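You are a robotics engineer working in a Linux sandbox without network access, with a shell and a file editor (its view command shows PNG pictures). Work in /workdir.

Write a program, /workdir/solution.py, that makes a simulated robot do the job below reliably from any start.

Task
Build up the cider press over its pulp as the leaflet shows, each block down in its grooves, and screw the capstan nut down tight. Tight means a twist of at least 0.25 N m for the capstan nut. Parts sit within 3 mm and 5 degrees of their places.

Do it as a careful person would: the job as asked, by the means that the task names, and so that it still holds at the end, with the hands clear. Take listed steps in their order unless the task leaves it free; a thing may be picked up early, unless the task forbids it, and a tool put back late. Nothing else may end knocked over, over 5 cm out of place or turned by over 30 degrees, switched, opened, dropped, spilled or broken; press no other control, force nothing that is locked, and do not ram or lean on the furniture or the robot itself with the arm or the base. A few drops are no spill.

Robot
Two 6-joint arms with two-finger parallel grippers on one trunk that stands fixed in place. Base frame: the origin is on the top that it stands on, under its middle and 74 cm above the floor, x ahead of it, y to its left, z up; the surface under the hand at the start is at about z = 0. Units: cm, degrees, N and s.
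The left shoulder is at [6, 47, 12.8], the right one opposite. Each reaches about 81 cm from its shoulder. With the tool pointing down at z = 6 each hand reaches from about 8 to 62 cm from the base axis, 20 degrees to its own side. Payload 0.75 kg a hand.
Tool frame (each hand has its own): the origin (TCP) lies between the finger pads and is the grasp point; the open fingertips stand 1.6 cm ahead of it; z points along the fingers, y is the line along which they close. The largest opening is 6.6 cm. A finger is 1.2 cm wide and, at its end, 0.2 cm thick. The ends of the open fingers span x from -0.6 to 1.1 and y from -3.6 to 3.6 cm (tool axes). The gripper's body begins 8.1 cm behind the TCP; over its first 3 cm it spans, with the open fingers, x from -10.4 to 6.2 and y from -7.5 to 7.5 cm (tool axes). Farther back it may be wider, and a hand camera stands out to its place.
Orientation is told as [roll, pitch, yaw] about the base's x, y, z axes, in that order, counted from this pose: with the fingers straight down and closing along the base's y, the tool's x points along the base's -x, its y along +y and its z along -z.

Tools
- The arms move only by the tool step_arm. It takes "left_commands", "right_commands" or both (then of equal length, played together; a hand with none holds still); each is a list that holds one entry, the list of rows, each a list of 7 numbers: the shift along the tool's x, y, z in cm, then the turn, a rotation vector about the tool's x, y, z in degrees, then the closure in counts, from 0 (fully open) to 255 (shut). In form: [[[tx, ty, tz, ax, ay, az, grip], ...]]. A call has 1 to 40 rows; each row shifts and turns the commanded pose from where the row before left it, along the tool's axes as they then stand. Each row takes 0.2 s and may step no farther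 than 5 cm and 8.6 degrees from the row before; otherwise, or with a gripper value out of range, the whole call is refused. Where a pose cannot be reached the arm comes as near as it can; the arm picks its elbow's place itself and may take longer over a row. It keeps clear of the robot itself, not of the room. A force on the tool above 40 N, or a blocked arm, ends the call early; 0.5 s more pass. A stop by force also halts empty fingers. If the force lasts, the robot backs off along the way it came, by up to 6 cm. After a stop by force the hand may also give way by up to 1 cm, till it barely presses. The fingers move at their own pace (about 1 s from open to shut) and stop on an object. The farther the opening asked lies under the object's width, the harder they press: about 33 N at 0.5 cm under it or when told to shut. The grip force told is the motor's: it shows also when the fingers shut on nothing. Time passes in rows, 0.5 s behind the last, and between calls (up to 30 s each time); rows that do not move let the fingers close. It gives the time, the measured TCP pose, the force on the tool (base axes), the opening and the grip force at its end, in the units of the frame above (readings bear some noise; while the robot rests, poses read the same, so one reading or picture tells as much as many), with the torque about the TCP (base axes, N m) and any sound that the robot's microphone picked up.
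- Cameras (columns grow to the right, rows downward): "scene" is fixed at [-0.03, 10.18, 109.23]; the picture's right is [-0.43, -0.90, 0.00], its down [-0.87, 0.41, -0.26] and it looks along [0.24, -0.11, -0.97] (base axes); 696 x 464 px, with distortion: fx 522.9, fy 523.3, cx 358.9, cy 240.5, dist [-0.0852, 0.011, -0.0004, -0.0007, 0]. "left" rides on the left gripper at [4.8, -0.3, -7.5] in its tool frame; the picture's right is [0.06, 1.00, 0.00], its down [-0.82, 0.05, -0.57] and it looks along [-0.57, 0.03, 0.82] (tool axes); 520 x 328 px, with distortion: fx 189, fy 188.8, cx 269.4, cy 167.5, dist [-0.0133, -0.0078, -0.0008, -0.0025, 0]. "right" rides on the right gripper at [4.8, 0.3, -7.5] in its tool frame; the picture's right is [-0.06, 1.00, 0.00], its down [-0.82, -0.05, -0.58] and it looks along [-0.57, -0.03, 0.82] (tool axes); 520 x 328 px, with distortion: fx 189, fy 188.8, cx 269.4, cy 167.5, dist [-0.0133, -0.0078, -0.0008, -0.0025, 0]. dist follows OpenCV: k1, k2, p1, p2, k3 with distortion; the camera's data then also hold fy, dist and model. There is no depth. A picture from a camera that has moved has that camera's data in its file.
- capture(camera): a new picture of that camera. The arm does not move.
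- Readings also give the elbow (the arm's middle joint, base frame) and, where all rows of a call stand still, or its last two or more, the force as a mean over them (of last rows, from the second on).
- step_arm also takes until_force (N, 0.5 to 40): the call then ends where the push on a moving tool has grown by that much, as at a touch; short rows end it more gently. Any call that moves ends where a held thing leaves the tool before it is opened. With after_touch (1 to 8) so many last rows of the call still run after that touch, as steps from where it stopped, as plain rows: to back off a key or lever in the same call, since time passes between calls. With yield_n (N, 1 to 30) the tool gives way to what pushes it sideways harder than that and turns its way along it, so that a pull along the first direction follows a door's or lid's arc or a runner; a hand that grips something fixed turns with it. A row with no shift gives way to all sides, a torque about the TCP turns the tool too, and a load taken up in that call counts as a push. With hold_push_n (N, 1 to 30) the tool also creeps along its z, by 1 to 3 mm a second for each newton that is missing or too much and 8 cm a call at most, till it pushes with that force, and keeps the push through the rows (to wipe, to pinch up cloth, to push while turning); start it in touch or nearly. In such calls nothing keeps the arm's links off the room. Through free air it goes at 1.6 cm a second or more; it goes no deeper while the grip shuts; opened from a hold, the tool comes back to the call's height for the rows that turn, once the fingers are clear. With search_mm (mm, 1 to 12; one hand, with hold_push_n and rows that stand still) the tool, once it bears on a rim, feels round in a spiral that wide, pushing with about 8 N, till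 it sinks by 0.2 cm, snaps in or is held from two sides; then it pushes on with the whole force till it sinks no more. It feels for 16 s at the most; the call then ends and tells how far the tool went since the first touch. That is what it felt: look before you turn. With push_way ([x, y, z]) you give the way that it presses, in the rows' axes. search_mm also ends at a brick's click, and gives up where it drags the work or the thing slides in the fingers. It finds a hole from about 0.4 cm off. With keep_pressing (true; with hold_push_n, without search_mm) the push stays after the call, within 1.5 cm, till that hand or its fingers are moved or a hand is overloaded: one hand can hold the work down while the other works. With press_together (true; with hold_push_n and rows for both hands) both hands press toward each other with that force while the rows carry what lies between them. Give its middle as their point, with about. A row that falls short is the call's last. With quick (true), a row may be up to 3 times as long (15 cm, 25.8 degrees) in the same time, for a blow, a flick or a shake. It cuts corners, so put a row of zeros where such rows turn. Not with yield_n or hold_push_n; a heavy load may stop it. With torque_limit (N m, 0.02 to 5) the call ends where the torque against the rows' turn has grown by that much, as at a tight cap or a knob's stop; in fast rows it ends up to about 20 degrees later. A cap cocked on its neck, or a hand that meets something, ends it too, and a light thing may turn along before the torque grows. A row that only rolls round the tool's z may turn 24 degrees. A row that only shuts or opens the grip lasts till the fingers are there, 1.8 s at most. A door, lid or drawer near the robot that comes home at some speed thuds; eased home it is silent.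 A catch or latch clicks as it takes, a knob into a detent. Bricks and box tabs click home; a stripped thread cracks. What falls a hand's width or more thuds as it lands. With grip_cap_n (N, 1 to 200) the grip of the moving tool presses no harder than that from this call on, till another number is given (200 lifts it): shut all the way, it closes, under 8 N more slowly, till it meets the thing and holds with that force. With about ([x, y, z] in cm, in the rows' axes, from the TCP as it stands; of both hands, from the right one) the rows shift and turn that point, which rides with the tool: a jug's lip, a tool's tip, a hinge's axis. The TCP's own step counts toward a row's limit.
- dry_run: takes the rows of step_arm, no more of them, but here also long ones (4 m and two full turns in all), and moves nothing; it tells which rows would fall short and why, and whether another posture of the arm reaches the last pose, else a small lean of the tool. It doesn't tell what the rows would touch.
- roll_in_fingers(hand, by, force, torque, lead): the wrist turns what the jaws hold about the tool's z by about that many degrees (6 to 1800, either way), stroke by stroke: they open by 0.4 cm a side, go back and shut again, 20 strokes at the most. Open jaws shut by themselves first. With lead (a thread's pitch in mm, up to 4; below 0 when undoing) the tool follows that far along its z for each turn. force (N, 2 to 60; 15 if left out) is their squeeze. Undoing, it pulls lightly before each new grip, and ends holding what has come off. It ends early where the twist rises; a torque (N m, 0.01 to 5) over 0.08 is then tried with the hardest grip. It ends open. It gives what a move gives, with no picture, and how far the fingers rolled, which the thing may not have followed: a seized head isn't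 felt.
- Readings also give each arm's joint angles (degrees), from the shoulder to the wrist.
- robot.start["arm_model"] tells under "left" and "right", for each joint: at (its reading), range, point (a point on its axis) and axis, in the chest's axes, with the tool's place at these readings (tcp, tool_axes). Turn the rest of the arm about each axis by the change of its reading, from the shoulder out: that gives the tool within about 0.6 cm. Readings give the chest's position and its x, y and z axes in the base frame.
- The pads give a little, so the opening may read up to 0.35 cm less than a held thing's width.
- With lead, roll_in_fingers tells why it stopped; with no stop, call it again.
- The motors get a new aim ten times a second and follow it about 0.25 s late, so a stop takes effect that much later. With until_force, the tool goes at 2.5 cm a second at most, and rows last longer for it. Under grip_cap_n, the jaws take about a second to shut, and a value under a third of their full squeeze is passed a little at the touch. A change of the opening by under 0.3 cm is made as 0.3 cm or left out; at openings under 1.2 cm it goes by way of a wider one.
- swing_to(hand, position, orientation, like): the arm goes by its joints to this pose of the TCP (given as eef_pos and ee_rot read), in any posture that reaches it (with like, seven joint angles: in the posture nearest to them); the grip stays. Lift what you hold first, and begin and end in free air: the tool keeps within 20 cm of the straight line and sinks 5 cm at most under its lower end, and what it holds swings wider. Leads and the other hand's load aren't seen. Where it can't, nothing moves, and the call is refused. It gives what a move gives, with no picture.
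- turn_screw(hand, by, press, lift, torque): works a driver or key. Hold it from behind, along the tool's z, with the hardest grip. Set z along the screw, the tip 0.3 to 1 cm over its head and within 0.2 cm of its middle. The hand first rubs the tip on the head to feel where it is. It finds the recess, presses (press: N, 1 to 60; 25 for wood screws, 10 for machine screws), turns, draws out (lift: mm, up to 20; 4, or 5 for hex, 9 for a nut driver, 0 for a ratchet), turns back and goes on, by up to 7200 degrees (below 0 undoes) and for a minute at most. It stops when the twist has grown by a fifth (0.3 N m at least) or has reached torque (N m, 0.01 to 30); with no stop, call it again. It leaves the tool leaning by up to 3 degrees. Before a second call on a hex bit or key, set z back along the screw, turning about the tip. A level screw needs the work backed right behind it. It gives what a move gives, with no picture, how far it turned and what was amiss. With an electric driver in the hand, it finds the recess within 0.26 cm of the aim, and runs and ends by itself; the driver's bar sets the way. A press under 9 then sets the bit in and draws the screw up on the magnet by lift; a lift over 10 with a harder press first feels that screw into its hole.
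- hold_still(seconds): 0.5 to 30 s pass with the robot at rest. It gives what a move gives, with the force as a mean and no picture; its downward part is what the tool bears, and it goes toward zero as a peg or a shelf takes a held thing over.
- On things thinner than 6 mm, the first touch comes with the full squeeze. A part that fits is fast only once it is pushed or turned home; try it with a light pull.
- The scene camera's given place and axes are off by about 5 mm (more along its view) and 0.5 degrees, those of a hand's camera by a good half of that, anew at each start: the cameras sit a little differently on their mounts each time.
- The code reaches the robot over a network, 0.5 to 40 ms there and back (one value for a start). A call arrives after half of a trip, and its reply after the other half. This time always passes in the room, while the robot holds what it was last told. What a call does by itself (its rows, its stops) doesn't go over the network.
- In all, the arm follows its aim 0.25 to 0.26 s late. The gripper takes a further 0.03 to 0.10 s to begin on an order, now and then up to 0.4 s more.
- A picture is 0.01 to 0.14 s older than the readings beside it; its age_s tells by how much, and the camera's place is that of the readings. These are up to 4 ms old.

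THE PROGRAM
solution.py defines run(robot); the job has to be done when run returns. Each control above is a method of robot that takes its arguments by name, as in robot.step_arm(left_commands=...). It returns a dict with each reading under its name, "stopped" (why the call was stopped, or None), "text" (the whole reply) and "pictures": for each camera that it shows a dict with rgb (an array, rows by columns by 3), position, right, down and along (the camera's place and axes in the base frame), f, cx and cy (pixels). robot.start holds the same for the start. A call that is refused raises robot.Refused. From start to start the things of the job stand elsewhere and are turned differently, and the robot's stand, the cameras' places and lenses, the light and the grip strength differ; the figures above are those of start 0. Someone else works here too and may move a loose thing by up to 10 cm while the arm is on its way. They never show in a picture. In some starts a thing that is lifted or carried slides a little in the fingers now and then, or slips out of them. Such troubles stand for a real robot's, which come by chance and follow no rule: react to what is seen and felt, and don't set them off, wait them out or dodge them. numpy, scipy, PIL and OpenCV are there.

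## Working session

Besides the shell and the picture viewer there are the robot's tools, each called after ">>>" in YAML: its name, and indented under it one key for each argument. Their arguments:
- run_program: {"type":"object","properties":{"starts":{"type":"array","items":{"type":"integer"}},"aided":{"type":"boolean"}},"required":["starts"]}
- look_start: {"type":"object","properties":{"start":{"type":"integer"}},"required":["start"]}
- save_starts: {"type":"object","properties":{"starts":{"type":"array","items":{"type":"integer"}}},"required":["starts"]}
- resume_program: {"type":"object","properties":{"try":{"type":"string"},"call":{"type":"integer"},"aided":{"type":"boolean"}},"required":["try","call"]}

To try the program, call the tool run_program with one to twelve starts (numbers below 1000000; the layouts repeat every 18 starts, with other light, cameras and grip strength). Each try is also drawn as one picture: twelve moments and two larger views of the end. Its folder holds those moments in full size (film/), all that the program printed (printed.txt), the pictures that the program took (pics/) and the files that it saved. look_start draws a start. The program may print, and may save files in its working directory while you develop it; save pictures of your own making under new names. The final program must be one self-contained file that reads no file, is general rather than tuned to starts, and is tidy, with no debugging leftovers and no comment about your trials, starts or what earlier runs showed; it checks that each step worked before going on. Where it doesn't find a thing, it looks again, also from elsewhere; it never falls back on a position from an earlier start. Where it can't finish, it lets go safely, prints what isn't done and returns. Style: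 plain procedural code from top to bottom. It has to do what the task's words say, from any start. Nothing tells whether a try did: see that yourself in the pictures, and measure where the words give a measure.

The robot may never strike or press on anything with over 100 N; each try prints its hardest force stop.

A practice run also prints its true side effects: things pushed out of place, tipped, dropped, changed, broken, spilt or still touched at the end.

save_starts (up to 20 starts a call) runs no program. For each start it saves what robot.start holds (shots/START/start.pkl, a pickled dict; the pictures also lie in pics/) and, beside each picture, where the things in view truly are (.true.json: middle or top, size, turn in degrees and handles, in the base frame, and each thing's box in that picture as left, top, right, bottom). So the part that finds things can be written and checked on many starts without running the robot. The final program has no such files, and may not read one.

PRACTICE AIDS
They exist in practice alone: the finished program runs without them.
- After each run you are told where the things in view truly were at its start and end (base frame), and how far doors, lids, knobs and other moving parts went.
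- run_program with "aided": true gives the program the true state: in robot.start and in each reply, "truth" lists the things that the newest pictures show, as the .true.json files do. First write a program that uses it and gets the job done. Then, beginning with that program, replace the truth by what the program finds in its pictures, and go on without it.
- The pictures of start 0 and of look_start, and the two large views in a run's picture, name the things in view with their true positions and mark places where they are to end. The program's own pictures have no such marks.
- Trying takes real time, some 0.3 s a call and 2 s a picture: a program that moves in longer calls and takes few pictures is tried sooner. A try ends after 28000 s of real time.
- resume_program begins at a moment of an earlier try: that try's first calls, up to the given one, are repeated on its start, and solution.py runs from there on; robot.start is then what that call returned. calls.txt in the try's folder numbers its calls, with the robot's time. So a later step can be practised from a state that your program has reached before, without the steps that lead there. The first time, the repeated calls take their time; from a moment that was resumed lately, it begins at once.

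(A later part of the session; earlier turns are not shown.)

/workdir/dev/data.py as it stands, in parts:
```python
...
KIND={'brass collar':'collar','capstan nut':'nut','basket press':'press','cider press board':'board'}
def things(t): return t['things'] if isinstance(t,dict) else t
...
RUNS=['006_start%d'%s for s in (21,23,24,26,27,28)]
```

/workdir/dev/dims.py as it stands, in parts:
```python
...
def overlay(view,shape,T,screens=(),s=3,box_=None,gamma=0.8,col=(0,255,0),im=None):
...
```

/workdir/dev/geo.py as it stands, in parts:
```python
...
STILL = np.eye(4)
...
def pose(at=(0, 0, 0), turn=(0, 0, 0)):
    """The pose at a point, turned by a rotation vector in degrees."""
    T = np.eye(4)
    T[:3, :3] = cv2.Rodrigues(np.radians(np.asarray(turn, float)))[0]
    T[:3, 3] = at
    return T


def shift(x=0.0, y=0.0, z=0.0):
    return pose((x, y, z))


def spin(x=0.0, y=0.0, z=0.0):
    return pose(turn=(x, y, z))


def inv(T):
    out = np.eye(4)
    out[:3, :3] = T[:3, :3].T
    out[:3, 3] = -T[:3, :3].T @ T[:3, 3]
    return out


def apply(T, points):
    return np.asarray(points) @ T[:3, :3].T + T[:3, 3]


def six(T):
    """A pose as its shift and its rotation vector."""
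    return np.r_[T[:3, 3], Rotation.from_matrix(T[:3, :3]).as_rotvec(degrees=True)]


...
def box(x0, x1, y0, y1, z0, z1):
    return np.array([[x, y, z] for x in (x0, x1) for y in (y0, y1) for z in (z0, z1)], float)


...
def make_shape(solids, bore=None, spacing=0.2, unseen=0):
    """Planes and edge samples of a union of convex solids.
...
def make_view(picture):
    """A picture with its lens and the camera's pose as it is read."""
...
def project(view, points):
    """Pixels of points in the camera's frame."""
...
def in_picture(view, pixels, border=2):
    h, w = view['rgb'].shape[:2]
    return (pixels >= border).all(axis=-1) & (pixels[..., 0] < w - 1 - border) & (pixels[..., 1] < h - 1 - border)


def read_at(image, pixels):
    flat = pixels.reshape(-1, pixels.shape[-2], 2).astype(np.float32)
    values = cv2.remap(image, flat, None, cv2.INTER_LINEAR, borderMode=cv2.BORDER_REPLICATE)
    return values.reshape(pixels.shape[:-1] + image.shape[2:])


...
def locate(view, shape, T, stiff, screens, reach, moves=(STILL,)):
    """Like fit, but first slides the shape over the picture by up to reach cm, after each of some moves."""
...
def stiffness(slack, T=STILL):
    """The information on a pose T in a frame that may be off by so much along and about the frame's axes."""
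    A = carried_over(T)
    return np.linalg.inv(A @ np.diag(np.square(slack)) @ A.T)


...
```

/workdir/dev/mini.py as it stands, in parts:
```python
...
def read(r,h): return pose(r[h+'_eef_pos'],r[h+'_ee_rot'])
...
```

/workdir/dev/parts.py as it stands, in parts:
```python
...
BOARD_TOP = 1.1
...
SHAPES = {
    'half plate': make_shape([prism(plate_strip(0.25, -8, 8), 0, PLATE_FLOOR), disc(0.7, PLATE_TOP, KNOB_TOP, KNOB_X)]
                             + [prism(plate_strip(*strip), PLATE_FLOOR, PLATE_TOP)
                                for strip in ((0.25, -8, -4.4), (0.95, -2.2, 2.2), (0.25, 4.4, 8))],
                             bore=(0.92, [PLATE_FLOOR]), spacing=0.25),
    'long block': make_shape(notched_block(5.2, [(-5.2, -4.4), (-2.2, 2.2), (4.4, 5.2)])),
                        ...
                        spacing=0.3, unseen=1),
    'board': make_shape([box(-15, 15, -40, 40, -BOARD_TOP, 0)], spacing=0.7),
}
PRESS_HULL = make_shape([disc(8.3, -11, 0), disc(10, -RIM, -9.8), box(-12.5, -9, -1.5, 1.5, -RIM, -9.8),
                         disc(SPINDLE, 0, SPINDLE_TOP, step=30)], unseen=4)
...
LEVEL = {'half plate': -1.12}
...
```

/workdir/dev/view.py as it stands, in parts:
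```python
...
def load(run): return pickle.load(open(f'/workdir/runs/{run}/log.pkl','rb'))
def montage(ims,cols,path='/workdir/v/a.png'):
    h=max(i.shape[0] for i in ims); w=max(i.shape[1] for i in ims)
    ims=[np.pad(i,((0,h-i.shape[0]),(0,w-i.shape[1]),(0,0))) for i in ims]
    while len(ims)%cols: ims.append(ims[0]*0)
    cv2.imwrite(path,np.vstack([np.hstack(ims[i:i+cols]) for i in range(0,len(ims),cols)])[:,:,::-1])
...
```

```bash
cd /workdir/dev; for f in harness.py x2.py x5.py rl.py data.py view.py dims.py t13.py t9.py build.py mkstate.py; do echo "#### $f"; cat $f; done
```

```text
#### harness.py
import pickle, time, traceback
LOG=[]
def rough_pose(t):
    k={'brass collar':'collar','capstan nut':'nut','basket press':'press','cider press board':'board'}.get(t['name'],t['name'])
    if 'yaw' not in t: return k,None
    c=t['centre']; Y=pose(c,[0,0,t['yaw']])
    if k=='half plate': return k,Y@spin(z=90)@shift(-3.65,0,-1.75)
    if k=='press': return k,pose([c[0]+1.2,c[1],14.8])
    if k not in LEVEL: return k,None
    hz=SHAPES[k]['high'][2]/2
    return k,(Y@spin(x=90) if t['tilt']>60 else Y)@shift(z=-hz)
def tlist(t): return [] if t is None else t['things'] if isinstance(t,dict) else t
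def snapshot(job):
    return dict(press=job['press'] and dict(job['press']),fixtures=job['fixtures'],things=[dict(t) for t in job['things']],arms=[{k:(v if k!='load' else (None if v is None else ([t is v for t in job['things']]+[True]).index(True))) for k,v in a.items()} for a in job['arms']])
class Spy:
    def __init__(s,robot): s.r=robot; s.start=robot.start; s.Refused=robot.Refused; s.n=0; s.job=None; s.truth=[]; s.t=0
    def __getattr__(s,name):
        def call(**k):
            r=getattr(s.r,name)(**k); s.n+=1
            if r.get('truth') is not None and name=='capture': s.truth=tlist(r['truth'])
            s.t=r.get('t',s.t)
            st=[f.name for f in traceback.extract_stack()[:-1]]; st=st[len(st)-st[::-1].index('run'):] if 'run' in st else st
            LOG.append(dict(n=s.n,call=name,args=k,stack=st,reply=r,job=snapshot(s.job) if s.job else None))
            return r
        return call
def true_job(robot):
    job={'robot':robot,'arms':[make_arm(robot.start,h) for h in HANDS],'dice':np.random.default_rng(0),'things':[],'fixtures':[],'press':None,'notes':[]}
    robot.job=job; take_readings(job,robot.start)
    T={(t['name'],tuple(t['centre'])):t for t in tlist(robot.start['truth'])}
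    P=[rough_pose(t)[1] for t in T.values() if t['name']=='basket press'][0]; job['press']=dict(kind='press',pose=P,placed=True)
    job['fixtures']=[(PRESS_HULL,P),(SHAPES['board'],shift(z=-RIM)@P)]+[(LEAFLET,pose([*t['centre'][:2],0],[0,0,t['yaw']+90])@shift(-9.65)) for t in T.values() if 'leaflet' in t['name']]
    job['things']=[dict(kind=rough_pose(t)[0],pose=rough_pose(t)[1],placed=False) for t in T.values() if rough_pose(t)[0] in LEVEL]
    return job
def true_of(robot,thing):
    return min([t for t in robot.truth if rough_pose(t)[0]==thing['kind']],key=lambda t:np.linalg.norm(rough_pose(t)[1][:3,3]-thing['pose'][:3,3]),default=None)
def resumed_job(robot):
    import base64,zlib
    s=pickle.loads(zlib.decompress(base64.b64decode(STATE)))
    job=dict(s,robot=robot,dice=np.random.default_rng(0),notes=[])
    for a in job['arms']: a['load']=None if a['load'] is None else job['things'][a['load']]
    P=job['press']['pose']; job['fixtures']=[(PRESS_HULL,P),(SHAPES['board'],shift(z=-RIM)@P)]+[(LEAFLET,T) for T in s['fixtures']]
    for a in job['arms']:
        a.setdefault('offsets',np.zeros(6)); a.setdefault('fixes',[])
    robot.job=job
    return job
#### x2.py
def run(robot):
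    robot=Spy(robot); job=true_job(robot)
    try:
        L,R=job['arms']
        travel(job,L,shift(0,12,0)@tool(L))
        for a in (R,L): take_post(job,a)
        for kind in list(LEVEL):
            for side,thing in zip((1,-1),[t for t in job['things'] if t['kind']==kind]):
                for again in range(2):
                    arm,grasp,goal,c=best_move(job['arms'],kind,thing['pose'],goals_for(job,kind,side),obstacles_for(job,thing))
                    arm['grip']=counts_for(wide(grasp)); X=thing['pose']@grasp['tool']
                    if gap(tool(other(job,arm)),X)[0]<25: take_post(job,other(job,arm),[backed_off(X,7),X])
                    travel(job,arm,backed_off(X,7))
                    take_post(job,other(job,arm),[X]+[P@grasp['tool'] for P in (goal[0],goal[-1])+tuple(goal[2:3])],(kind,goal[-1]))
                    try: pick(job,arm,thing,grasp); break
                    except Trouble as e:
                        print(e); arm['load']=None; set_grip(job,arm,wide(grasp)); glide(job,arm,backed_off(tool(arm),6)); robot.capture(camera='scene'); thing['pose']=rough_pose(true_of(robot,thing))[1]
                n=robot.n
                if kind=='nut':
                    both=[arm,other(job,arm)]; travel(job,arm,goal[0]@inv(arm['hold'])); survey(job,both,thing,rough=True)
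                    for _ in range(2): line_up(job,arm,arm['hold'],goal[1],WITHIN[kind]); survey(job,both,thing)
                    print('nut',robot.n,arm['name'],arm['q'].round(0),six(inv(goal[1])@thing['pose']).round(2)); break
                S=insert(job,arm,side,goal); let_go(job,arm); survey(job,[arm,other(job,arm)],thing)
                P=inv(job['press']['pose'])@thing['pose']; t=true_of(robot,thing)
                print(n,kind[:4],P[:2,3].round(2),*job['notes']); job['notes'].clear()
                thing['placed']=True; thing['pose']=job['press']['pose']@pose([*P[:2,3],LEVEL[kind]],[0,0,heading(P[:3,0])])
    except Exception: print(traceback.format_exc()[-400:])
    robot.hold_still(seconds=0.5)
    pickle.dump(LOG,open('log.pkl','wb'))
#### x5.py
def nut(robot,job,tag):
    T=tlist(robot.capture(camera='left')['truth']); a=job['arms'][1]
    t=[t for t in T if 'nut' in t['name']][0]
    print(tag,t['centre'],t['yaw'],[x['centre'][2] for x in T if 'bar' in x['name']]); return t
def run(robot):
    robot=Spy(robot); job=resumed_job(robot)
    try:
        L,R=job['arms']; th=[t for t in job['things'] if t['kind']=='nut'][0]
        R['grip']=counts_for(KEY_OPENING); R['sag']=-.45*SHOULDER
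        for stroke in range(12):
            set_key(job,R,th); n=robot.n; z=th['pose'][2,3]
            stop=roll(job,R,th,162-R['q'][5],8,torque_limit=0.15)
            nut(robot,job,'%d z%.2f lean%.0f key%s q%.0f tw%.2f %s'%(n,z,angle(-tool(R)[:3,2],UP),(tool(R)@KEY)[:3,3].round(1),R['q'][5],R['twist'],(stop or '')[:150]))
            if stop: break
            roll(job,R,th,-6,8); heave(job,R,KEY_LIFT+(key_pose(job,R,th)[0]-tool(R)@KEY)[2,3])
        for i in range(30):
            if R['q'][5]>165 or R['twist']>1.5: break
            stop=roll(job,R,th,3,3); r=robot.hold_still(seconds=.5); take_readings(job,r)
            nut(robot,job,' q%.1f lag%.1f tw%.2f %s %s'%(R['q'][5],joints_for(R,R['aim'])[5]-R['q'][5],R['twist'],(stop or '')[:50],LOG[-2]['reply'].get('sound','')))
    except Exception: print(traceback.format_exc()[-400:])
    robot.hold_still(seconds=0.5)
    pickle.dump(LOG,open('log.pkl','wb'))
#### rl.py
from data import *
from act import *
import act
def rough_pose(t):
    k,W=rough(t); return k,(W[0] if W else None)
def getjob(snap):
    job=dict(press=snap['press'] if not isinstance(snap['press'],np.ndarray) else dict(kind='press',pose=snap['press'],placed=True),things=[dict(t) for t in snap['things']],arms=[dict(a) for a in snap['arms']],fixtures=snap.get('fixtures',[]))
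    for a in job['arms']: a['load']=None if a['load'] is None else job['things'][a['load']]
    return job
def getview(e,job):
    cam=e['args']['camera']; v=make_view(e['reply']['pictures'][cam]); arm=None; v['camera']=cam
    if cam!='scene':
        arm=job['arms'][HANDS.index(cam)]; arm['mount']=inv(arm['read'])@v['read']@arm.get('skew',np.eye(4)); v['pose']=tool(arm)@arm['mount']
    else: v['pose']=v['read']
    return v,arm
def draw(job,v,s=2,box_=None,gamma=0.8,press=True):
    h,w=v['rgb'].shape[:2]; b=box_ or (0,0,w,h); im=None
    im=overlay(v,SHAPES['press'],inv(v['pose'])@(job['press']['pose'] if press else shift(z=900)),screens_in(job,v,job['press']),s=s,box_=b,gamma=gamma,col=(0,255,255))
    for t in job['things']: im=overlay(v,SHAPES[t['kind']],inv(v['pose'])@t['pose'],screens_in(job,v,t),s=s,box_=b,im=im,col=(0,255,0))
    return im
def calls(L,a=0,b=9999):
    for e in L:
        if a<=e['n']<=b:
            r=e['reply']; x=''
            if e['call']=='step_arm':
                h=[k for k in e['args'] if 'commands' in k][0].split('_')[0]
                x=f"{h[0]} rows{len(e['args'][h+'_commands'][0])} p{r[h+'_eef_pos']} F{r[h+'_contact_force']} op{r[h+'_opening']} {r['stopped'] or ''}"
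            elif e['call']=='capture': x=e['args']['camera']
            print(e['n'],r.get('t',''),'/'.join(e['stack'][:3]),x)

class Replay:
    def __init__(s,entries): s.e=list(entries)
    def capture(s,camera):
        e=s.e.pop(0); assert e['args']['camera']==camera; return e['reply']
#### data.py
import os; os.environ['OPENBLAS_NUM_THREADS']='1'
import sys; sys.path.insert(0,'/workdir/dev')
from dims import overlay; from view import *; from kin import *; from parts import *
import json,glob,time
np.set_printoptions(linewidth=200,suppress=True,precision=2)
KIND={'brass collar':'collar','capstan nut':'nut','basket press':'press','cider press board':'board'}
def things(t): return t['things'] if isinstance(t,dict) else t
def rough(t):
    k=KIND.get(t['name'],t['name']); c=t['centre']
    if 'yaw' not in t: return k,[]
    Y=pose(c,[0,0,t['yaw']])
    if k=='half plate': return k,[Y@spin(z=90)@shift(-3.65,0,-1.75)]
    if k=='press': return k,[pose([c[0]+1.2,c[1],14.8])]
    if k=='board': return k,[pose([c[0],c[1],1.1])]
    if k not in SHAPES: return k,[]
    hz=SHAPES[k]['corners'][:,2].max()/2
    if t['tilt']>60: return k,[Y@spin(x=s)@shift(z=-hz) for s in (90,-90)]
    return k,[Y@shift(z=-hz)]
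RUNS=['006_start%d'%s for s in (21,23,24,26,27,28)]
#### view.py
import pickle,cv2,numpy as np,sys
def load(run): return pickle.load(open(f'/workdir/runs/{run}/log.pkl','rb'))
def montage(ims,cols,path='/workdir/v/a.png'):
    h=max(i.shape[0] for i in ims); w=max(i.shape[1] for i in ims)
    ims=[np.pad(i,((0,h-i.shape[0]),(0,w-i.shape[1]),(0,0))) for i in ims]
    while len(ims)%cols: ims.append(ims[0]*0)
    cv2.imwrite(path,np.vstack([np.hstack(ims[i:i+cols]) for i in range(0,len(ims),cols)])[:,:,::-1])
def crop(rgb,x0,y0,x1,y1,s,gamma=1.0,label=None):
    im=cv2.resize(np.ascontiguousarray(rgb[y0:y1,x0:x1]),None,fx=s,fy=s,interpolation=cv2.INTER_CUBIC)
    im=(255*(im/255.)**gamma).astype(np.uint8)
    if label is not None: cv2.putText(im,str(label),(4,18),0,0.6,(255,255,0),2)
    return im
#### dims.py
from geo import *
def long_(d):
    L,W,H=5.2,1.0,2.6; f=H-d['dep']
    return make_shape([box(-L,L,-W,W,0,f),box(-L,-d['b'],-W,W,f,H),box(-d['a'],d['a'],-W,W,f,H),box(d['b'],L,-W,W,f,H)])
def dark_(d):
    L,W,H=4.8,1.0,2.6; f=H-d['dep']
    return make_shape([box(-L,L,-W,W,0,f),box(-L,-d['a'],-W,W,f,H),box(d['a'],L,-W,W,f,H)])
def bar_(d): return make_shape([box(-4.6,4.6,-1.4,1.4,0,d['h'])],bore=(d['r'],[d['h']]))
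def collar_(d): return make_shape([disc(1.6,0,d['h'],step=10)],bore=(d['r'],[d['h']]))
def nut_(d):
    return make_shape([disc(d['R'],0,d['h']),box(-2.9,2.9,-d['w'],d['w'],d['z0'],d['z1']),box(-d['w'],d['w'],-2.9,2.9,d['z0'],d['z1'])],bore=(d['r'],[d['h']]),spacing=0.15)
def strip(R,x0,y0,y1):
    y1=min(y1,np.sqrt(R*R-x0*x0)); y0=max(y0,-np.sqrt(R*R-x0*x0))
    return np.vstack([arc(R,np.degrees(np.arcsin(y0/R)),np.degrees(np.arcsin(y1/R)),4),[[x0,y0],[x0,y1]]])
def plate_(d):
    R=7.05;t=d['t'];u=t+d['dep']
    return make_shape([prism(strip(R,d['x0'],-9,9),0,t),prism(strip(R,d['x0'],-9,-d['b']),t,u),prism(strip(R,d['x0'],d['b'],9),t,u),prism(strip(R,d['x1'],-d['a'],d['a']),t,u),disc(d['kr'],u,3.5,x=d['kx'])],bore=(d['r'],[t]),spacing=0.25)
def press_(d):
    # origin: axis at stave top
    S=[apply(spin(z=15*k+d['ph']),box(d['ri'],d['ro'],-d['w'],d['w'],-8,0)) for k in range(24)]
    S+=[np.vstack([disc(d['rs'],d['pulp'],d['top']-0.3),disc(d['rs']-0.2,d['top']-0.3,d['top'])])]
    S+=[box(-d['ft'],d['ft'],d['fi'],d['ri'],d['pulp'],d['fz']),box(-d['ft'],d['ft'],-d['ri'],-d['fi'],d['pulp'],d['fz'])]
    S+=[disc(d['hr'],d['h0'],d['h1'],step=6),disc(d['ri']+0.05,-8,d['pulp'],step=7.5),disc(9.8,d['tray']-1,d['tray'],step=6)]
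    return make_shape(S,spacing=0.3)
def overlay(view,shape,T,screens=(),s=3,box_=None,gamma=0.8,col=(0,255,0),im=None):
    pts,px,n=seen_edges(view,shape,T,screens)
    if box_ is None:
        lo=np.maximum(px.min(0)-12,0).astype(int) if len(px) else np.array([0,0]); hi=(px.max(0)+12).astype(int) if len(px) else np.array([520,328]); box_=(*lo,*hi)
    x0,y0,x1,y1=box_
    if im is None:
        im=cv2.resize(view['rgb'][y0:y1,x0:x1],None,fx=s,fy=s,interpolation=cv2.INTER_CUBIC).clip(0,255)
        im=(255*(im/255)**gamma).astype(np.uint8)
    for p in px: cv2.circle(im,tuple(((p-(x0,y0)+0.5)*s*16-8).astype(int)),14,col,-1,cv2.LINE_AA,4)
    return im
#### t13.py
from data import *
from plan import *
def nominal(kind,side):
    z=LEVEL[kind]
    if kind=='half plate': return [[spin(z=90-90*side)@shift(x,0,z+h) for x,h in((1.2,3.5),(0,1.7),(0,0))]]
    if kind=='long block': return [[shift(0,side*GROOVE,z+h)@spin(z=a) for h in(3.5,0)] for a in(0,180)]
    if kind=='dark block': return [[shift(side*GROOVE,0,z+h)@spin(z=a) for h in(2.5,0)] for a in(90,270)]
    if kind=='thrust bar': return [[shift(z=h)@spin(z=a) for h in(SPINDLE_TOP+1.5,z)] for a in(0,180)]
    if kind=='collar': return [[shift(z=h)@spin(z=a) for h in(SPINDLE_TOP+1.5,z+.4)] for a in range(0,360,20)]
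    return [[shift(z=h)@spin(z=a) for h in(SPINDLE_TOP+1.5,SPINDLE_TOP)] for a in range(0,360,15)]
def world(n):
    s=pickle.load(open(f'/workdir/shots/{n}/start.pkl','rb'))
    arms=[dict(read_links(s,h),name=h,drift=np.eye(4)) for h in HANDS]
    T={}
    for c in('scene','left','right'):
        for t in things(json.load(open(f'/workdir/shots/{n}/pics/000_{c}.true.json'))): T[t['name'],tuple(t['centre'])]=t
    return arms,list(T.values())
if __name__=='__main__':
  for n in map(int,sys.argv[1:]):
    arms,T=world(n); P=[(rough(t)[0],rough(t)[1][0],t) for t in T if rough(t)[1]]
    press=[p[1] for p in P if p[0]=='press'][0]
    fix=[(PRESS_HULL,press),(SHAPES['board'],shift(z=-RIM)@press)]+[(LEAFLET,pose([*t['centre'][:2],0],[0,0,t['yaw']+90])@shift(-9.65)) for t in T if 'leaflet' in t['name']]
    P=[list(p) for p in P if p[0] in LEVEL]; print('layout',n,len(P))
    for kind in LEVEL:
        for side,p in zip((1,-1),[p for p in P if p[0]==kind]):
            t0=time.time(); goals=[[press@G for G in g] for g in nominal(kind,side)]
            r=best_move(arms,kind,p[1],goals,fix+[(SHAPES[o[0]],o[1]) for o in P if o is not p])
            if r is None: print('  ',kind,side,'NONE tilt',p[2]['tilt'],p[1][:3,3]); p[1]=goals[0][-1]; continue
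            arm,g,goal,c=r; X=goal[-1]@g['tool']; pin=(g['tool']@PINCH)[:3,3]
            print('  ',kind,side,arm['name'][0],'c%.1f'%c,'pin',pin.round(1),'z',X[:3,2].round(1),'xz %.1f'%X[2,0],'q',joints(arm,X).astype(int),'%.1fs'%(time.time()-t0)); p[1]=goal[-1]
#### t9.py
from data import *
def surface(shape,n=300):
    rng=np.random.default_rng(0); lo,hi=shape['corners'].min(0),shape['corners'].max(0)
    p=rng.uniform(lo,hi,(20000,3)); d=depth_in(shape,p); return p[(d<0)&(d>-0.35)&(depth_in(shape,p+[0,0,.36])>0)&(depth_in(shape,p*[1.1,1.2,1])<0)][:n]
def feat(c): c=np.log(np.asarray(c)+6); return np.stack([c.mean(-1),c[...,0]-c[...,2],c[...,1]-(c[...,0]+c[...,2])/2],-1)
rows={}; labels=[]
rng=np.random.default_rng(0)
for run in RUNS:
    L=load(run); T=things(L[0]['truth']); B=[rough(t)[1][0] for t in T if t['name']=='cider press board'][0]
    for i,l in enumerate(L):
        if l['tag'] in('start','finger','other','press'): continue
        v=make_view(l['pic']); C=inv(v['read'])
        g=apply(B,np.array([[x,y,0] for x in np.arange(-13,14,1.) for y in np.arange(-38,39,1.) if np.hypot(x,y)>12])); P=apply(C,g); px=project(v,P); ok=in_picture(v,px)&(P[:,2]>3)
        if l['hand']!='scene': ok&=px[:,1]<125
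        f=feat(read_at(v['rgb'],px[ok][None])[0]); f=f[f[:,0]>3.8]
        if len(f)<10: print('no board',run,i); continue
        ref=np.median(f[f[:,1]<np.percentile(f[:,1],60)],0); rows.setdefault('ref',[]).append(ref)
        g=apply(B,np.array([[x,y,-1.1] for x in np.arange(-24,19,1.) for y in np.arange(-38,39,1.) if abs(x)>16.5])); P=apply(C,g); px=project(v,P); ok=in_picture(v,px)&(P[:,2]>3)
        if l['hand']!='scene': ok&=px[:,1]<125
        if ok.sum()>40: rows.setdefault('table',[]).append(np.median(feat(read_at(v['rgb'],px[ok][None])[0]),0)-ref)
        for t in ([l['thing']] if l['hand']!='scene' else things(l['truth'])):
            k,Ws=rough(t)
            if k in('press','board') or not Ws: continue
            best=max((fit(v,SHAPES[k],C@pose(rng.normal(0,.6,3))@W@spin(*rng.normal(0,4,3)),[1,1,1,12,12,5],prior=C@W,spans=(8,5,3,2,2) if l['hand']!='scene' else (4,3,2)) for W in Ws for n in range(12)),key=lambda r:r[1])
            labels.append((run,i,k,best[0],best[1]))
            px=project(v,apply(best[0],surface(SHAPES[k]))); px=px[in_picture(v,px)]
            rows.setdefault(k+('S' if l['hand']=='scene' else 'H'),[]).append(np.r_[np.median(feat(read_at(v['rgb'],px[None])[0]),0)-ref,best[1]])
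for k in sorted(rows): r=np.array(rows[k]); print(k.ljust(12),len(r),'p5',np.percentile(r,5,0),'med',np.median(r,0),'p95',np.percentile(r,95,0))
pickle.dump(labels,open('labels.pkl','wb'))
#### build.py
import sys,re
out=[]
for f in sys.argv[1:]:
    s=open(f'/workdir/dev/{f}.py').read()
    s=re.sub(r'^from (geo|kin|parts|see|plan|act|job) import \*\n','',s,flags=re.M)
    out.append(s.strip('\n')+'\n')
open('/workdir/solution.py','w').write('\n\n'.join(out))
#### mkstate.py
# usage: mkstate.py run n  -> state.py holds the job as it was after call n (taken from the entry after it)
from rl import *
import base64,zlib
L=load(sys.argv[1]); n=int(sys.argv[2]); s=dict([e for e in L if e['n']==n+1][0]['job']); s['fixtures']=[T for _,T in s['fixtures'][2:]]
open('state.py','w').write('STATE=%r\n'%base64.b64encode(zlib.compress(pickle.dumps(s))))
```

```bash
cd /workdir/dev; export OPENBLAS_NUM_THREADS=1; cat > t27.py <<'E'
from data import *
ims=[]
for run in RUNS:
    L=load(run); print(run,[(l['tag'],l['hand']) for l in L][:30])
    l=[l for l in L if l['hand']=='scene'][-1]
    print(l['pic']['position'],l['pic']['rgb'].shape,l['pic']['f'])
for run in RUNS[:1]+RUNS[2:3]:
    L=load(run); l=[l for l in L if l['hand']=='scene'][-1]
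    ims.append(cv2.resize(l['pic']['rgb'],None,fx=1.4,fy=1.4,interpolation=cv2.INTER_CUBIC))
    for t in things(l['truth']): print(t)
montage(ims,1)
E
python3 t27.py | cut -c1-330
```

```text
006_start21 [('start', 'left'), ('start', 'right'), ('scene', 'scene'), ('half plate', 'left'), ('half plate', 'left'), ('thrust bar', 'left'), ('press', 'left'), ('long block', 'right'), ('long block', 'right'), ('dark block', 'right'), ('dark block', 'right'), ('brass collar', 'right'), ('capstan nut', 'right'), ('press', 'rig
[-10.34  -0.5  140.97] (464, 696, 3) 586.3
006_start23 [('start', 'left'), ('start', 'right'), ('scene', 'scene'), ('half plate', 'left'), ('half plate', 'left'), ('thrust bar', 'left'), ('press', 'left'), ('long block', 'right'), ('long block', 'right'), ('dark block', 'right'), ('dark block', 'right'), ('brass collar', 'right'), ('capstan nut', 'right'), ('press', 'rig
[  4.76  24.4  112.68] (464, 696, 3) 477.6
006_start24 [('start', 'left'), ('start', 'right'), ('scene', 'scene'), ('half plate', 'left'), ('half plate', 'left'), ('thrust bar', 'left'), ('press', 'left'), ('long block', 'right'), ('long block', 'right'), ('dark block', 'right'), ('dark block', 'right'), ('brass collar', 'right'), ('capstan nut', 'right'), ('press', 'rig
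[ -41.06 -106.5   134.13] (464, 696, 3) 586.3
006_start26 [('start', 'left'), ('start', 'right'), ('scene', 'scene'), ('half plate', 'left'), ('half plate', 'left'), ('thrust bar', 'left'), ('press', 'left'), ('long block', 'right'), ('long block', 'right'), ('dark block', 'right'), ('dark block', 'right'), ('brass collar', 'right'), ('capstan nut', 'right'), ('press', 'rig
[  2.08  17.17 107.35] (464, 696, 3) 469.8
006_start27 [('start', 'left'), ('start', 'right'), ('scene', 'scene'), ('half plate', 'left'), ('half plate', 'left'), ('thrust bar', 'left'), ('press', 'left'), ('long block', 'right'), ('long block', 'right'), ('dark block', 'right'), ('dark block', 'right'), ('brass collar', 'right'), ('capstan nut', 'right'), ('press', 'rig
[-12.05  22.53 139.25] (464, 696, 3) 586.3
006_start28 [('start', 'left'), ('start', 'right'), ('scene', 'scene'), ('half plate', 'left'), ('half plate', 'left'), ('thrust bar', 'left'), ('press', 'left'), ('long block', 'right'), ('long block', 'right'), ('dark block', 'right'), ('dark block', 'right'), ('brass collar', 'right'), ('capstan nut', 'right'), ('press', 'rig
[ -0.23  -1.41 112.33] (464, 696, 3) 515.1
{'name': 'half plate', 'centre': [20.2, 20.7, 2.9], 'size': [14.1, 6.8, 3.5], 'yaw': 158.0, 'tilt': 0, 'foot_top_z': [1.1, 4.6]}
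{'name': 'half plate', 'centre': [41.7, 19.7, 2.9], 'size': [14.1, 6.8, 3.5], 'yaw': -113.0, 'tilt': 0, 'foot_top_z': [1.1, 4.6]}
{'name': 'long block', 'centre': [16.0, 1.3, 1.0], 'size': [10.4, 2.0, 2.6], 'yaw': 94.0, 'tilt': 90, 'foot_top_z': [0.0, 2.0]}
{'name': 'long block', 'centre': [44.4, -26.2, 2.4], 'size': [10.4, 2.0, 2.6], 'yaw': 90.0, 'tilt': 0, 'foot_top_z': [1.1, 3.7]}
{'name': 'dark block', 'centre': [26.5, -22.0, 2.4], 'size': [9.6, 2.0, 2.6], 'yaw': 0.0, 'tilt': 0, 'foot_top_z': [1.1, 3.7]}
{'name': 'dark block', 'centre': [47.3, -7.7, 2.4], 'size': [9.6, 2.0, 2.6], 'yaw': 104.0, 'tilt': 0, 'foot_top_z': [1.1, 3.7]}
{'name': 'thrust bar', 'centre': [31.0, 35.0, 2.7], 'size': [9.2, 2.8, 1.2], 'yaw': 0.0, 'tilt': 0, 'foot_top_z': [2.1, 3.3]}
{'name': 'brass collar', 'centre': [38.0, -30.5, 2.4], 'size': [3.4, 3.2, 0.6], 'yaw': -90.0, 'tilt': 0, 'foot_top_z': [2.1, 2.7]}
{'name': 'capstan nut', 'centre': [23.8, -33.3, 2.3], 'size': [5.8, 5.8, 2.4], 'yaw': 61.0, 'tilt': 0, 'foot_top_z': [1.1, 3.5]}
{'name': 'yellow t-shirt', 'centre': [42.8, 60.9, 3.3], 'corners': [[40.5, 50.8, 0.8], [51.7, 59.5, 4.8], [42.2, 72.2, 0.9], [32.2, 64.2, 0.2]], 'top_z': 11.4, 'own_corners': [[41.3, 56.5, 0.1], [40.9, 62.0, 0.1], [40.9, 70.8, 0.1], [48.0, 56.4, 0.1]], 'lies_open': 0.19, 'neck': [43.0, 63.9, 5.7]}
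{'name': 'half plate', 'centre': [18.5, 21.6, 2.8], 'size': [14.1, 6.8, 3.5], 'yaw': 16.0, 'tilt': 10, 'foot_top_z': [-0.3, 5.9]}
{'name': 'half plate', 'centre': [42.2, 20.8, 2.9], 'size': [14.1, 6.8, 3.5], 'yaw': 42.0, 'tilt': 0, 'foot_top_z': [1.1, 4.6]}
{'name': 'long block', 'centre': [24.4, -14.3, 2.4], 'size': [10.4, 2.0, 2.6], 'yaw': 10.0, 'tilt': 0, 'foot_top_z': [1.1, 3.7]}
{'name': 'long block', 'centre': [49.3, -26.0, 2.4], 'size': [10.4, 2.0, 2.6], 'yaw': -163.0, 'tilt': 12, 'foot_top_z': [0.0, 4.8]}
{'name': 'dark block', 'centre': [24.5, -38.4, 2.4], 'size': [9.6, 2.0, 2.6], 'yaw': 87.0, 'tilt': 0, 'foot_top_z': [1.1, 3.7]}
{'name': 'dark block', 'centre': [45.2, -17.4, 2.4], 'size': [9.6, 2.0, 2.6], 'yaw': -33.0, 'tilt': 0, 'foot_top_z': [1.1, 3.7]}
{'name': 'thrust bar', 'centre': [31.0, 35.0, 2.7], 'size': [9.2, 2.8, 1.2], 'yaw': 0.0, 'tilt': 0, 'foot_top_z': [2.1, 3.3]}
{'name': 'brass collar', 'centre': [38.0, -30.5, 2.4], 'size': [3.4, 3.2, 0.6], 'yaw': -90.0, 'tilt': 0, 'foot_top_z': [2.1, 2.7]}
{'name': 'capstan nut', 'centre': [16.9, -2.7, 1.4], 'size': [5.8, 5.8, 2.4], 'yaw': 88.0, 'tilt': 8, 'foot_top_z': [-0.2, 3.0]}
{'name': 'yellow t-shirt', 'centre': [42.8, 60.9, 3.3], 'corners': [[40.5, 50.8, 0.8], [51.7, 59.5, 4.8], [42.2, 72.2, 0.9], [32.2, 64.2, 0.2]], 'top_z': 11.4, 'own_corners': [[41.3, 56.5, 0.1], [40.9, 62.0, 0.1], [40.9, 70.8, 0.1], [48.0, 56.4, 0.1]], 'lies_open': 0.19, 'neck': [43.0, 63.9, 5.7]}
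```

View /workdir/v/a.png

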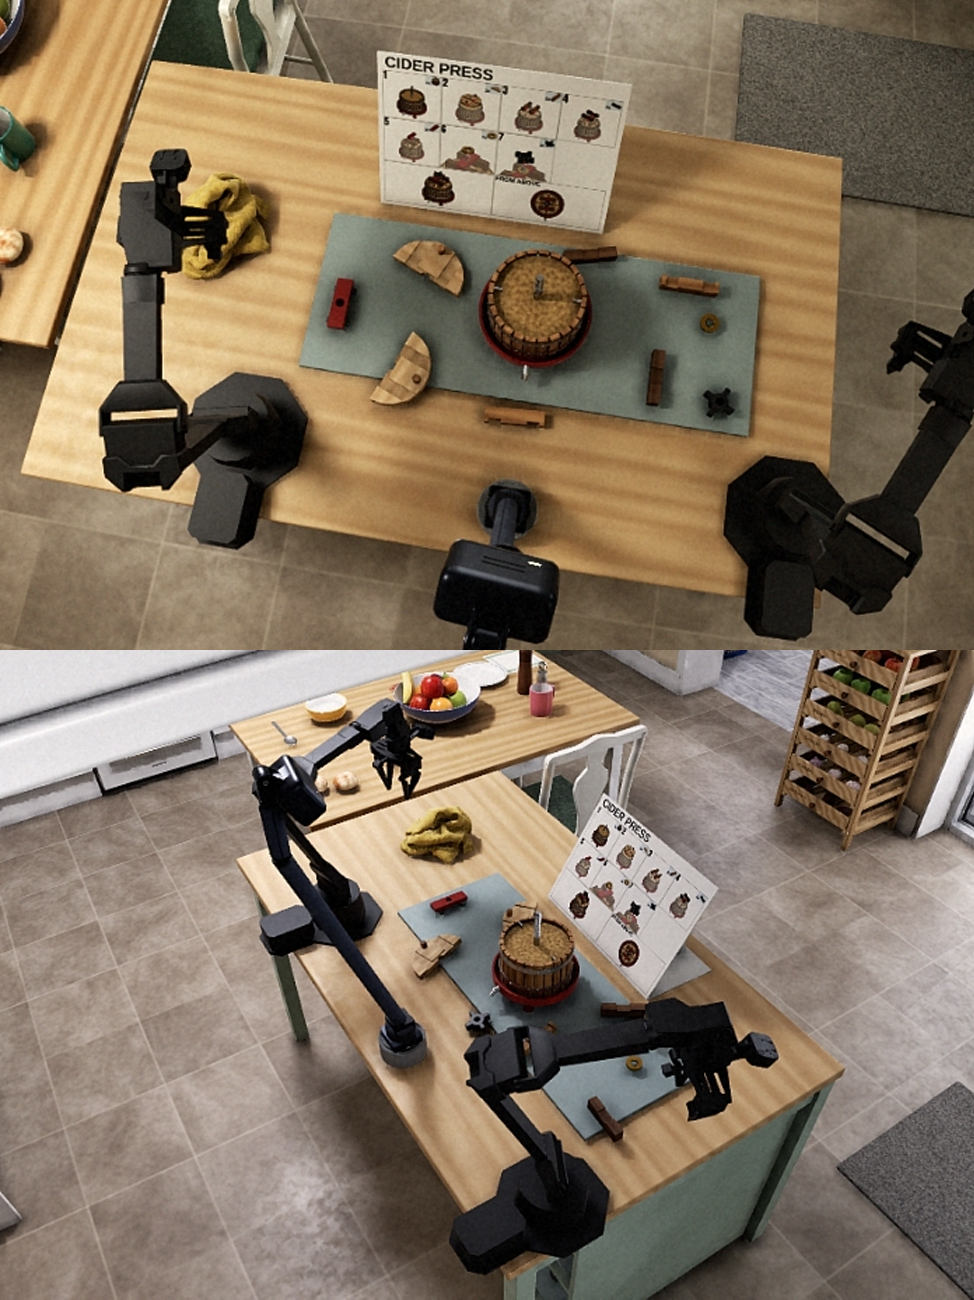

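```bash
cd /workdir/dev; export OPENBLAS_NUM_THREADS=1; cat > t28.py <<'E'
from data import *
for n in range(18):
    s=pickle.load(open(f'/workdir/shots/{n}/start.pkl','rb'))
    T=things(json.load(open(f'/workdir/shots/{n}/pics/000_scene.true.json')))
    lf=[t for t in T if 'leaflet' in t['name']]
    print(n,np.round(s['left_eef_pos']),np.round(s['right_eef_pos']),np.round(s['pictures']['scene']['position']),int(s['pictures']['scene']['f']),[(t['centre'],t['size'],t['yaw'],t['tilt']) for t in lf], sorted({t['name'] for t in T}-set(KIND)-set(LEVEL)-{t['name'] for t in lf}))
E
python3 t28.py | cut -c1-260
```

```text
0 [28.  7. 29.] [ 29. -20.  29.] [ -0.  10. 109.] 522 [([62.9, 3.4, 13.3], [42.0, 19.3, 26.5], -88.0, 0)] []
1 [27. 10. 29.] [ 30. -18.  29.] [  4.  20. 105.] 465 [([62.9, 10.4, 13.3], [42.0, 19.3, 26.5], -91.0, 0)] []
2 [27.  9. 29.] [ 29. -21.  29.] [ 10.  14. 111.] 485 [([63.0, 10.9, 13.3], [42.0, 19.3, 26.5], -92.0, 0)] []
3 [27. 10. 29.] [ 27. -11.  32.] [ -4.   3. 142.] 586 [([62.2, 11.5, 13.3], [42.0, 19.3, 26.5], -90.0, 0)] []
4 [28.  6. 29.] [ 31. -16.  29.] [  5.  10. 109.] 465 [([63.2, -2.0, 13.3], [42.0, 19.3, 26.5], -97.0, 0)] []
5 [30. 47. 32.] [ 28. -22.  33.] [-11.  55.  93.] 526 [] ['yellow t-shirt']
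6 [27. 10. 29.] [ 26. -13.  29.] [  7.  29. 105.] 531 [([63.4, 4.3, 13.3], [42.0, 19.3, 26.5], -92.0, 0)] []
7 [28.  7. 29.] [ 30. -18.  29.] [ -8.  18. 141.] 586 [([65.4, 0.8, 13.3], [42.0, 19.3, 26.5], -89.0, 0)] []
8 [40. 47. 28.] [ 31. -18.  29.] [ -6.  37. 142.] 586 [] ['yellow t-shirt']
9 [27. 11. 32.] [ 30. -19.  32.] [ -8.   0. 106.] 509 [([63.4, 1.5, 13.3], [42.0, 19.3, 26.5], -91.0, 0)] []
10 [28.  5. 29.] [ 29. -20.  29.] [-25. -12. 135.] 586 [([62.2, -10.8, 13.3], [42.0, 19.3, 26.5], -92.0, 0)] []
11 [28.  7. 29.] [ 26. -13.  29.] [ -8. -23. 141.] 586 [([65.4, 7.5, 13.3], [42.0, 19.3, 26.5], -89.0, 0)] []
12 [26. 12. 29.] [28. -8. 29.] [ -3. -19. 104.] 497 [([61.9, 3.6, 13.3], [42.0, 19.3, 26.5], -93.0, 0)] []
13 [32. 16. 29.] [ 31. -17.  29.] [  5.   4. 109.] 556 [([64.2, -2.5, 13.3], [42.0, 19.3, 26.5], -88.0, 0)] []
14 [28.  8. 29.] [ 30. -19.  29.] [  8.  14. 109.] 430 [([64.4, -5.5, 13.3], [42.0, 19.3, 26.5], -93.0, 0)] []
15 [28.  7. 29.] [ 31. -16.  29.] [  6.  17. 109.] 462 [([63.2, 0.2, 13.3], [42.0, 19.3, 26.5], -91.0, 0)] []
16 [28.  8. 29.] [ 30. -18.  29.] [ -3.   8. 110.] 470 [([58.9, -2.4, 13.3], [42.0, 19.3, 26.5], -91.0, 0)] []
17 [28.  7. 29.] [ 29. -20.  29.] [ -7.  29. 140.] 586 [([63.2, -1.2, 13.3], [42.0, 19.3, 26.5], -90.0, 0)] []
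```

```bash
cd /workdir/dev; export OPENBLAS_NUM_THREADS=1; cat > t28.py <<'E'
from data import *
ims=[]
for n in (5,8):
    s=pickle.load(open(f'/workdir/shots/{n}/start.pkl','rb')); ims.append(s['pictures']['scene']['rgb'])
    for c in ('left','right'):
        print(n,[(t['name'],t['centre']) for t in things(json.load(open(f'/workdir/shots/{n}/pics/000_{c}.true.json'))) if 'leaf' in t['name']])
for run in RUNS:
    L=load(run); l=[l for l in L if l['hand']=='scene'][-1]
    print(run,[(t['centre'],t['yaw']) for t in things(l['truth']) if 'leaf' in t['name']])
montage(ims,2)
E
python3 t28.py | cut -c1-260
```

```text
5 []
5 []
8 []
8 []
006_start21 []
006_start23 []
006_start24 []
006_start26 []
006_start27 []
006_start28 []
```

View /workdir/v/a.png

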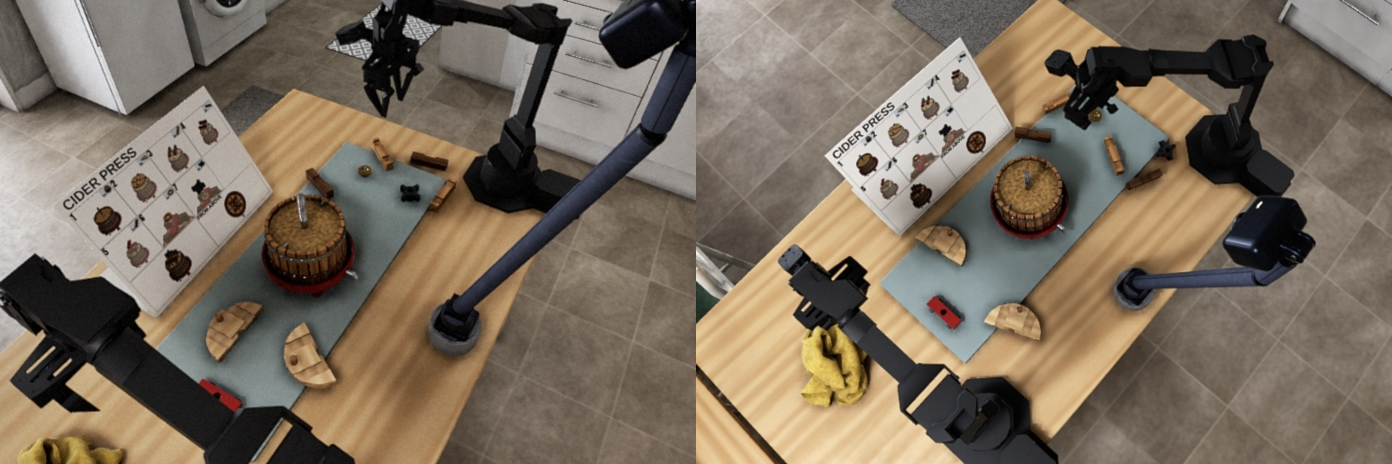

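```bash
cd /workdir/dev; export OPENBLAS_NUM_THREADS=1; python3 - <<'E'
import re
s=open('parts.py').read()
s=s.replace("""    'board': make_shape([box(-15, 15, -40, 40, -BOARD_TOP, 0)], spacing=0.7),
""","""    'board': make_shape([box(-15, 15, -40, 40, -BOARD_TOP, 0)], spacing=0.7),
    'leaflet': make_shape([np.vstack([box(0, 0.1, -21, 21, 0, 0.01), box(13.3, 13.4, -21, 21, 26.49, 26.5)])], spacing=1),
""")
open('parts.py','w').write(s)
E
cat > see.py <<'E'
from parts import *

# ---------------------------------------------------------------- finding things in a picture


def hues(view):
    """Each pixel's lightness, warmth and greenness, on a log scale."""
    r, g, b = np.log(cv2.GaussianBlur(view['rgb'], (0, 0), 0.8) + 8).transpose(2, 0, 1)
    return np.dstack([(r + g + b) / 3, r - b, g - (r + b) / 2])


def find_panel(view, likeness, frame, half, xs, ys, turns):
    """Where on the table a rectangle (in the xy plane of a frame that rides with it) looks most alike.

    Gives the pose, and by how much its inside looks more alike than its surroundings.
    """
    ring = np.array([(a, b) for a in np.linspace(-1, 1, 9) for b in np.linspace(-1, 1, 9) if 1 in (abs(a), abs(b))])
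    marks = apply(frame, np.c_[np.vstack([ring * (np.array(half) - 1.3), ring * (np.array(half) + 1.3)]), np.zeros(64)])
    places = np.array([(x, y, 0) for x in xs for y in ys])
    best = (STILL, -np.inf)
    for turn in turns:
        pixels = project(view, apply(inv(view['pose']), apply(spin(z=turn), marks) + places[:, None]))
        values = read_at(likeness, pixels) * in_picture(view, pixels)
        score = values[:, :32].mean(axis=1) - values[:, 32:].mean(axis=1)
        best = max(best, (pose(places[score.argmax()], (0, 0, turn)), score.max()), key=lambda one: one[1])
    return best
E
cat > t29.py <<'E'
from data import *
from see import *
ims=[]
for n in range(0,18):
    s=pickle.load(open(f'/workdir/shots/{n}/start.pkl','rb')); v=make_view(s['pictures']['scene']); v['pose']=v['read']
    T=things(json.load(open(f'/workdir/shots/{n}/pics/000_scene.true.json')))
    H=hues(v)
    g=np.array([[x,y,0] for x in np.arange(5,65,1.) for y in np.arange(-50,50,1.)]); f=read_at(H,project(v,apply(inv(v['pose']),g))[None])[0]
    f=f[f[:,0]>4.3]; lo,hi=np.percentile(f[:,1],[15,85])
    B=[t for t in T if 'board' in t['name']]; lf=[t for t in T if 'leaf' in t['name']]
    out=[]
    if lf:
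        W=pose([*lf[0]['centre'][:2],0],[0,0,lf[0]['yaw']+90])@shift(-9.65)
        r=locate(v,SHAPES['leaflet'],inv(v['pose'])@W,stiffness([1,1,.5,1,1,2]),[],2); out=[six(inv(W)@v['pose']@r[0]).round(1),round(r[1],2)]
        g=apply(W,np.array([[13.3*a,y,26.5*a] for a in np.linspace(.1,.9,9) for y in np.arange(-19,19,2.)])); w=np.percentile(read_at(H,project(v,apply(inv(v['pose']),g))[None])[0],60,axis=0); out.append(w)
        if n<4: ims.append(overlay(v,SHAPES['leaflet'],inv(v['pose'])@W,s=1,box_=(0,0,696,464)))
    print(n,np.median(f[f[:,1]<lo+.1],0),np.median(f[f[:,1]>hi-.1],0),*out)
montage(ims,2)
E
python3 t29.py | cut -c1-260
```

```text
0 [ 4.7  -0.03  0.03] [4.87 0.62 0.05] [-0.   0.3 -0.   0.2  0.8 -0. ] 0.62 [ 5.31  0.1  -0.01]
1 [4.56 0.08 0.05] [4.64 0.75 0.06] [ 0.1 -0.5 -0.1 -0.2  1.1  0.5] 0.56 [5.06 0.2  0.  ]
2 [4.63 0.04 0.06] [4.69 0.7  0.07] [0.6 0.3 0.2 0.1 0.7 0.3] 0.61 [5.09 0.17 0.01]
3 [ 4.78 -0.04  0.04] [4.86 0.6  0.05] [-0.5 -0.2 -0.   0.   1.   1.9] 0.49 [ 5.18  0.1  -0.01]
4 [ 4.68 -0.11  0.05] [4.9  0.54 0.07] [0.8 0.  0.1 0.1 0.7 0.6] 0.72 [5.28 0.04 0.01]
5 [ 4.75 -0.05  0.05] [4.81 0.61 0.06]
6 [ 5.06 -0.1   0.05] [5.12 0.51 0.08] [ 1.4  0.9  0.   0.1 -0.3  0.1] 0.5 [5.54 0.01 0.01]
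7 [4.96 0.05 0.04] [4.99 0.64 0.07] [-0.5  0.4 -0.2 -0.2  0.3 -0.2] 0.63 [5.45 0.14 0.  ]
8 [ 4.88 -0.11  0.05] [4.92 0.56 0.06]
9 [ 4.82 -0.08  0.05] [4.81 0.58 0.06] [ 1.2 -0.9  0.3 -0.2  1.   2.3] 0.4 [5.25 0.06 0.  ]
10 [ 4.7  -0.04  0.03] [4.71 0.64 0.05] [ 0.5  0.5 -0.1  0.   0.   2. ] 0.39 [ 5.11  0.1  -0.01]
11 [ 4.82 -0.12  0.06] [4.81 0.54 0.07] [-0.1 -1.7  0.2 -0.4  1.9 -0.2] 0.58 [5.21 0.03 0.01]
12 [4.93 0.03 0.05] [4.87 0.65 0.08] [0.3 0.4 0.  0.1 0.6 0.5] 0.54 [5.28 0.14 0.01]
13 [4.64 0.04 0.06] [4.69 0.68 0.07] [-0.2 -1.  -0.4 -0.2  1.   1.9] 0.45 [5.09 0.18 0.02]
14 [4.57 0.08 0.05] [4.65 0.73 0.06] [ 1.1  0.3  0.4 -0.1  1.4  0. ] 0.61 [ 5.04  0.22 -0.  ]
15 [ 4.76 -0.17  0.02] [4.72 0.51 0.03] [0.5 0.6 0.5 0.1 1.  1.1] 0.42 [ 5.02  0.03 -0.02]
16 [ 4.89 -0.12  0.02] [4.96 0.47 0.05] [ 0.6  0.3  0.3 -0.3  0.6  0.7] 0.57 [ 5.39  0.   -0.01]
17 [ 4.73 -0.19  0.02] [4.85 0.46 0.04] [ 0.6  0.7 -0.1  0.1  0.7 -0.3] 0.51 [ 5.18 -0.01 -0.02]
```

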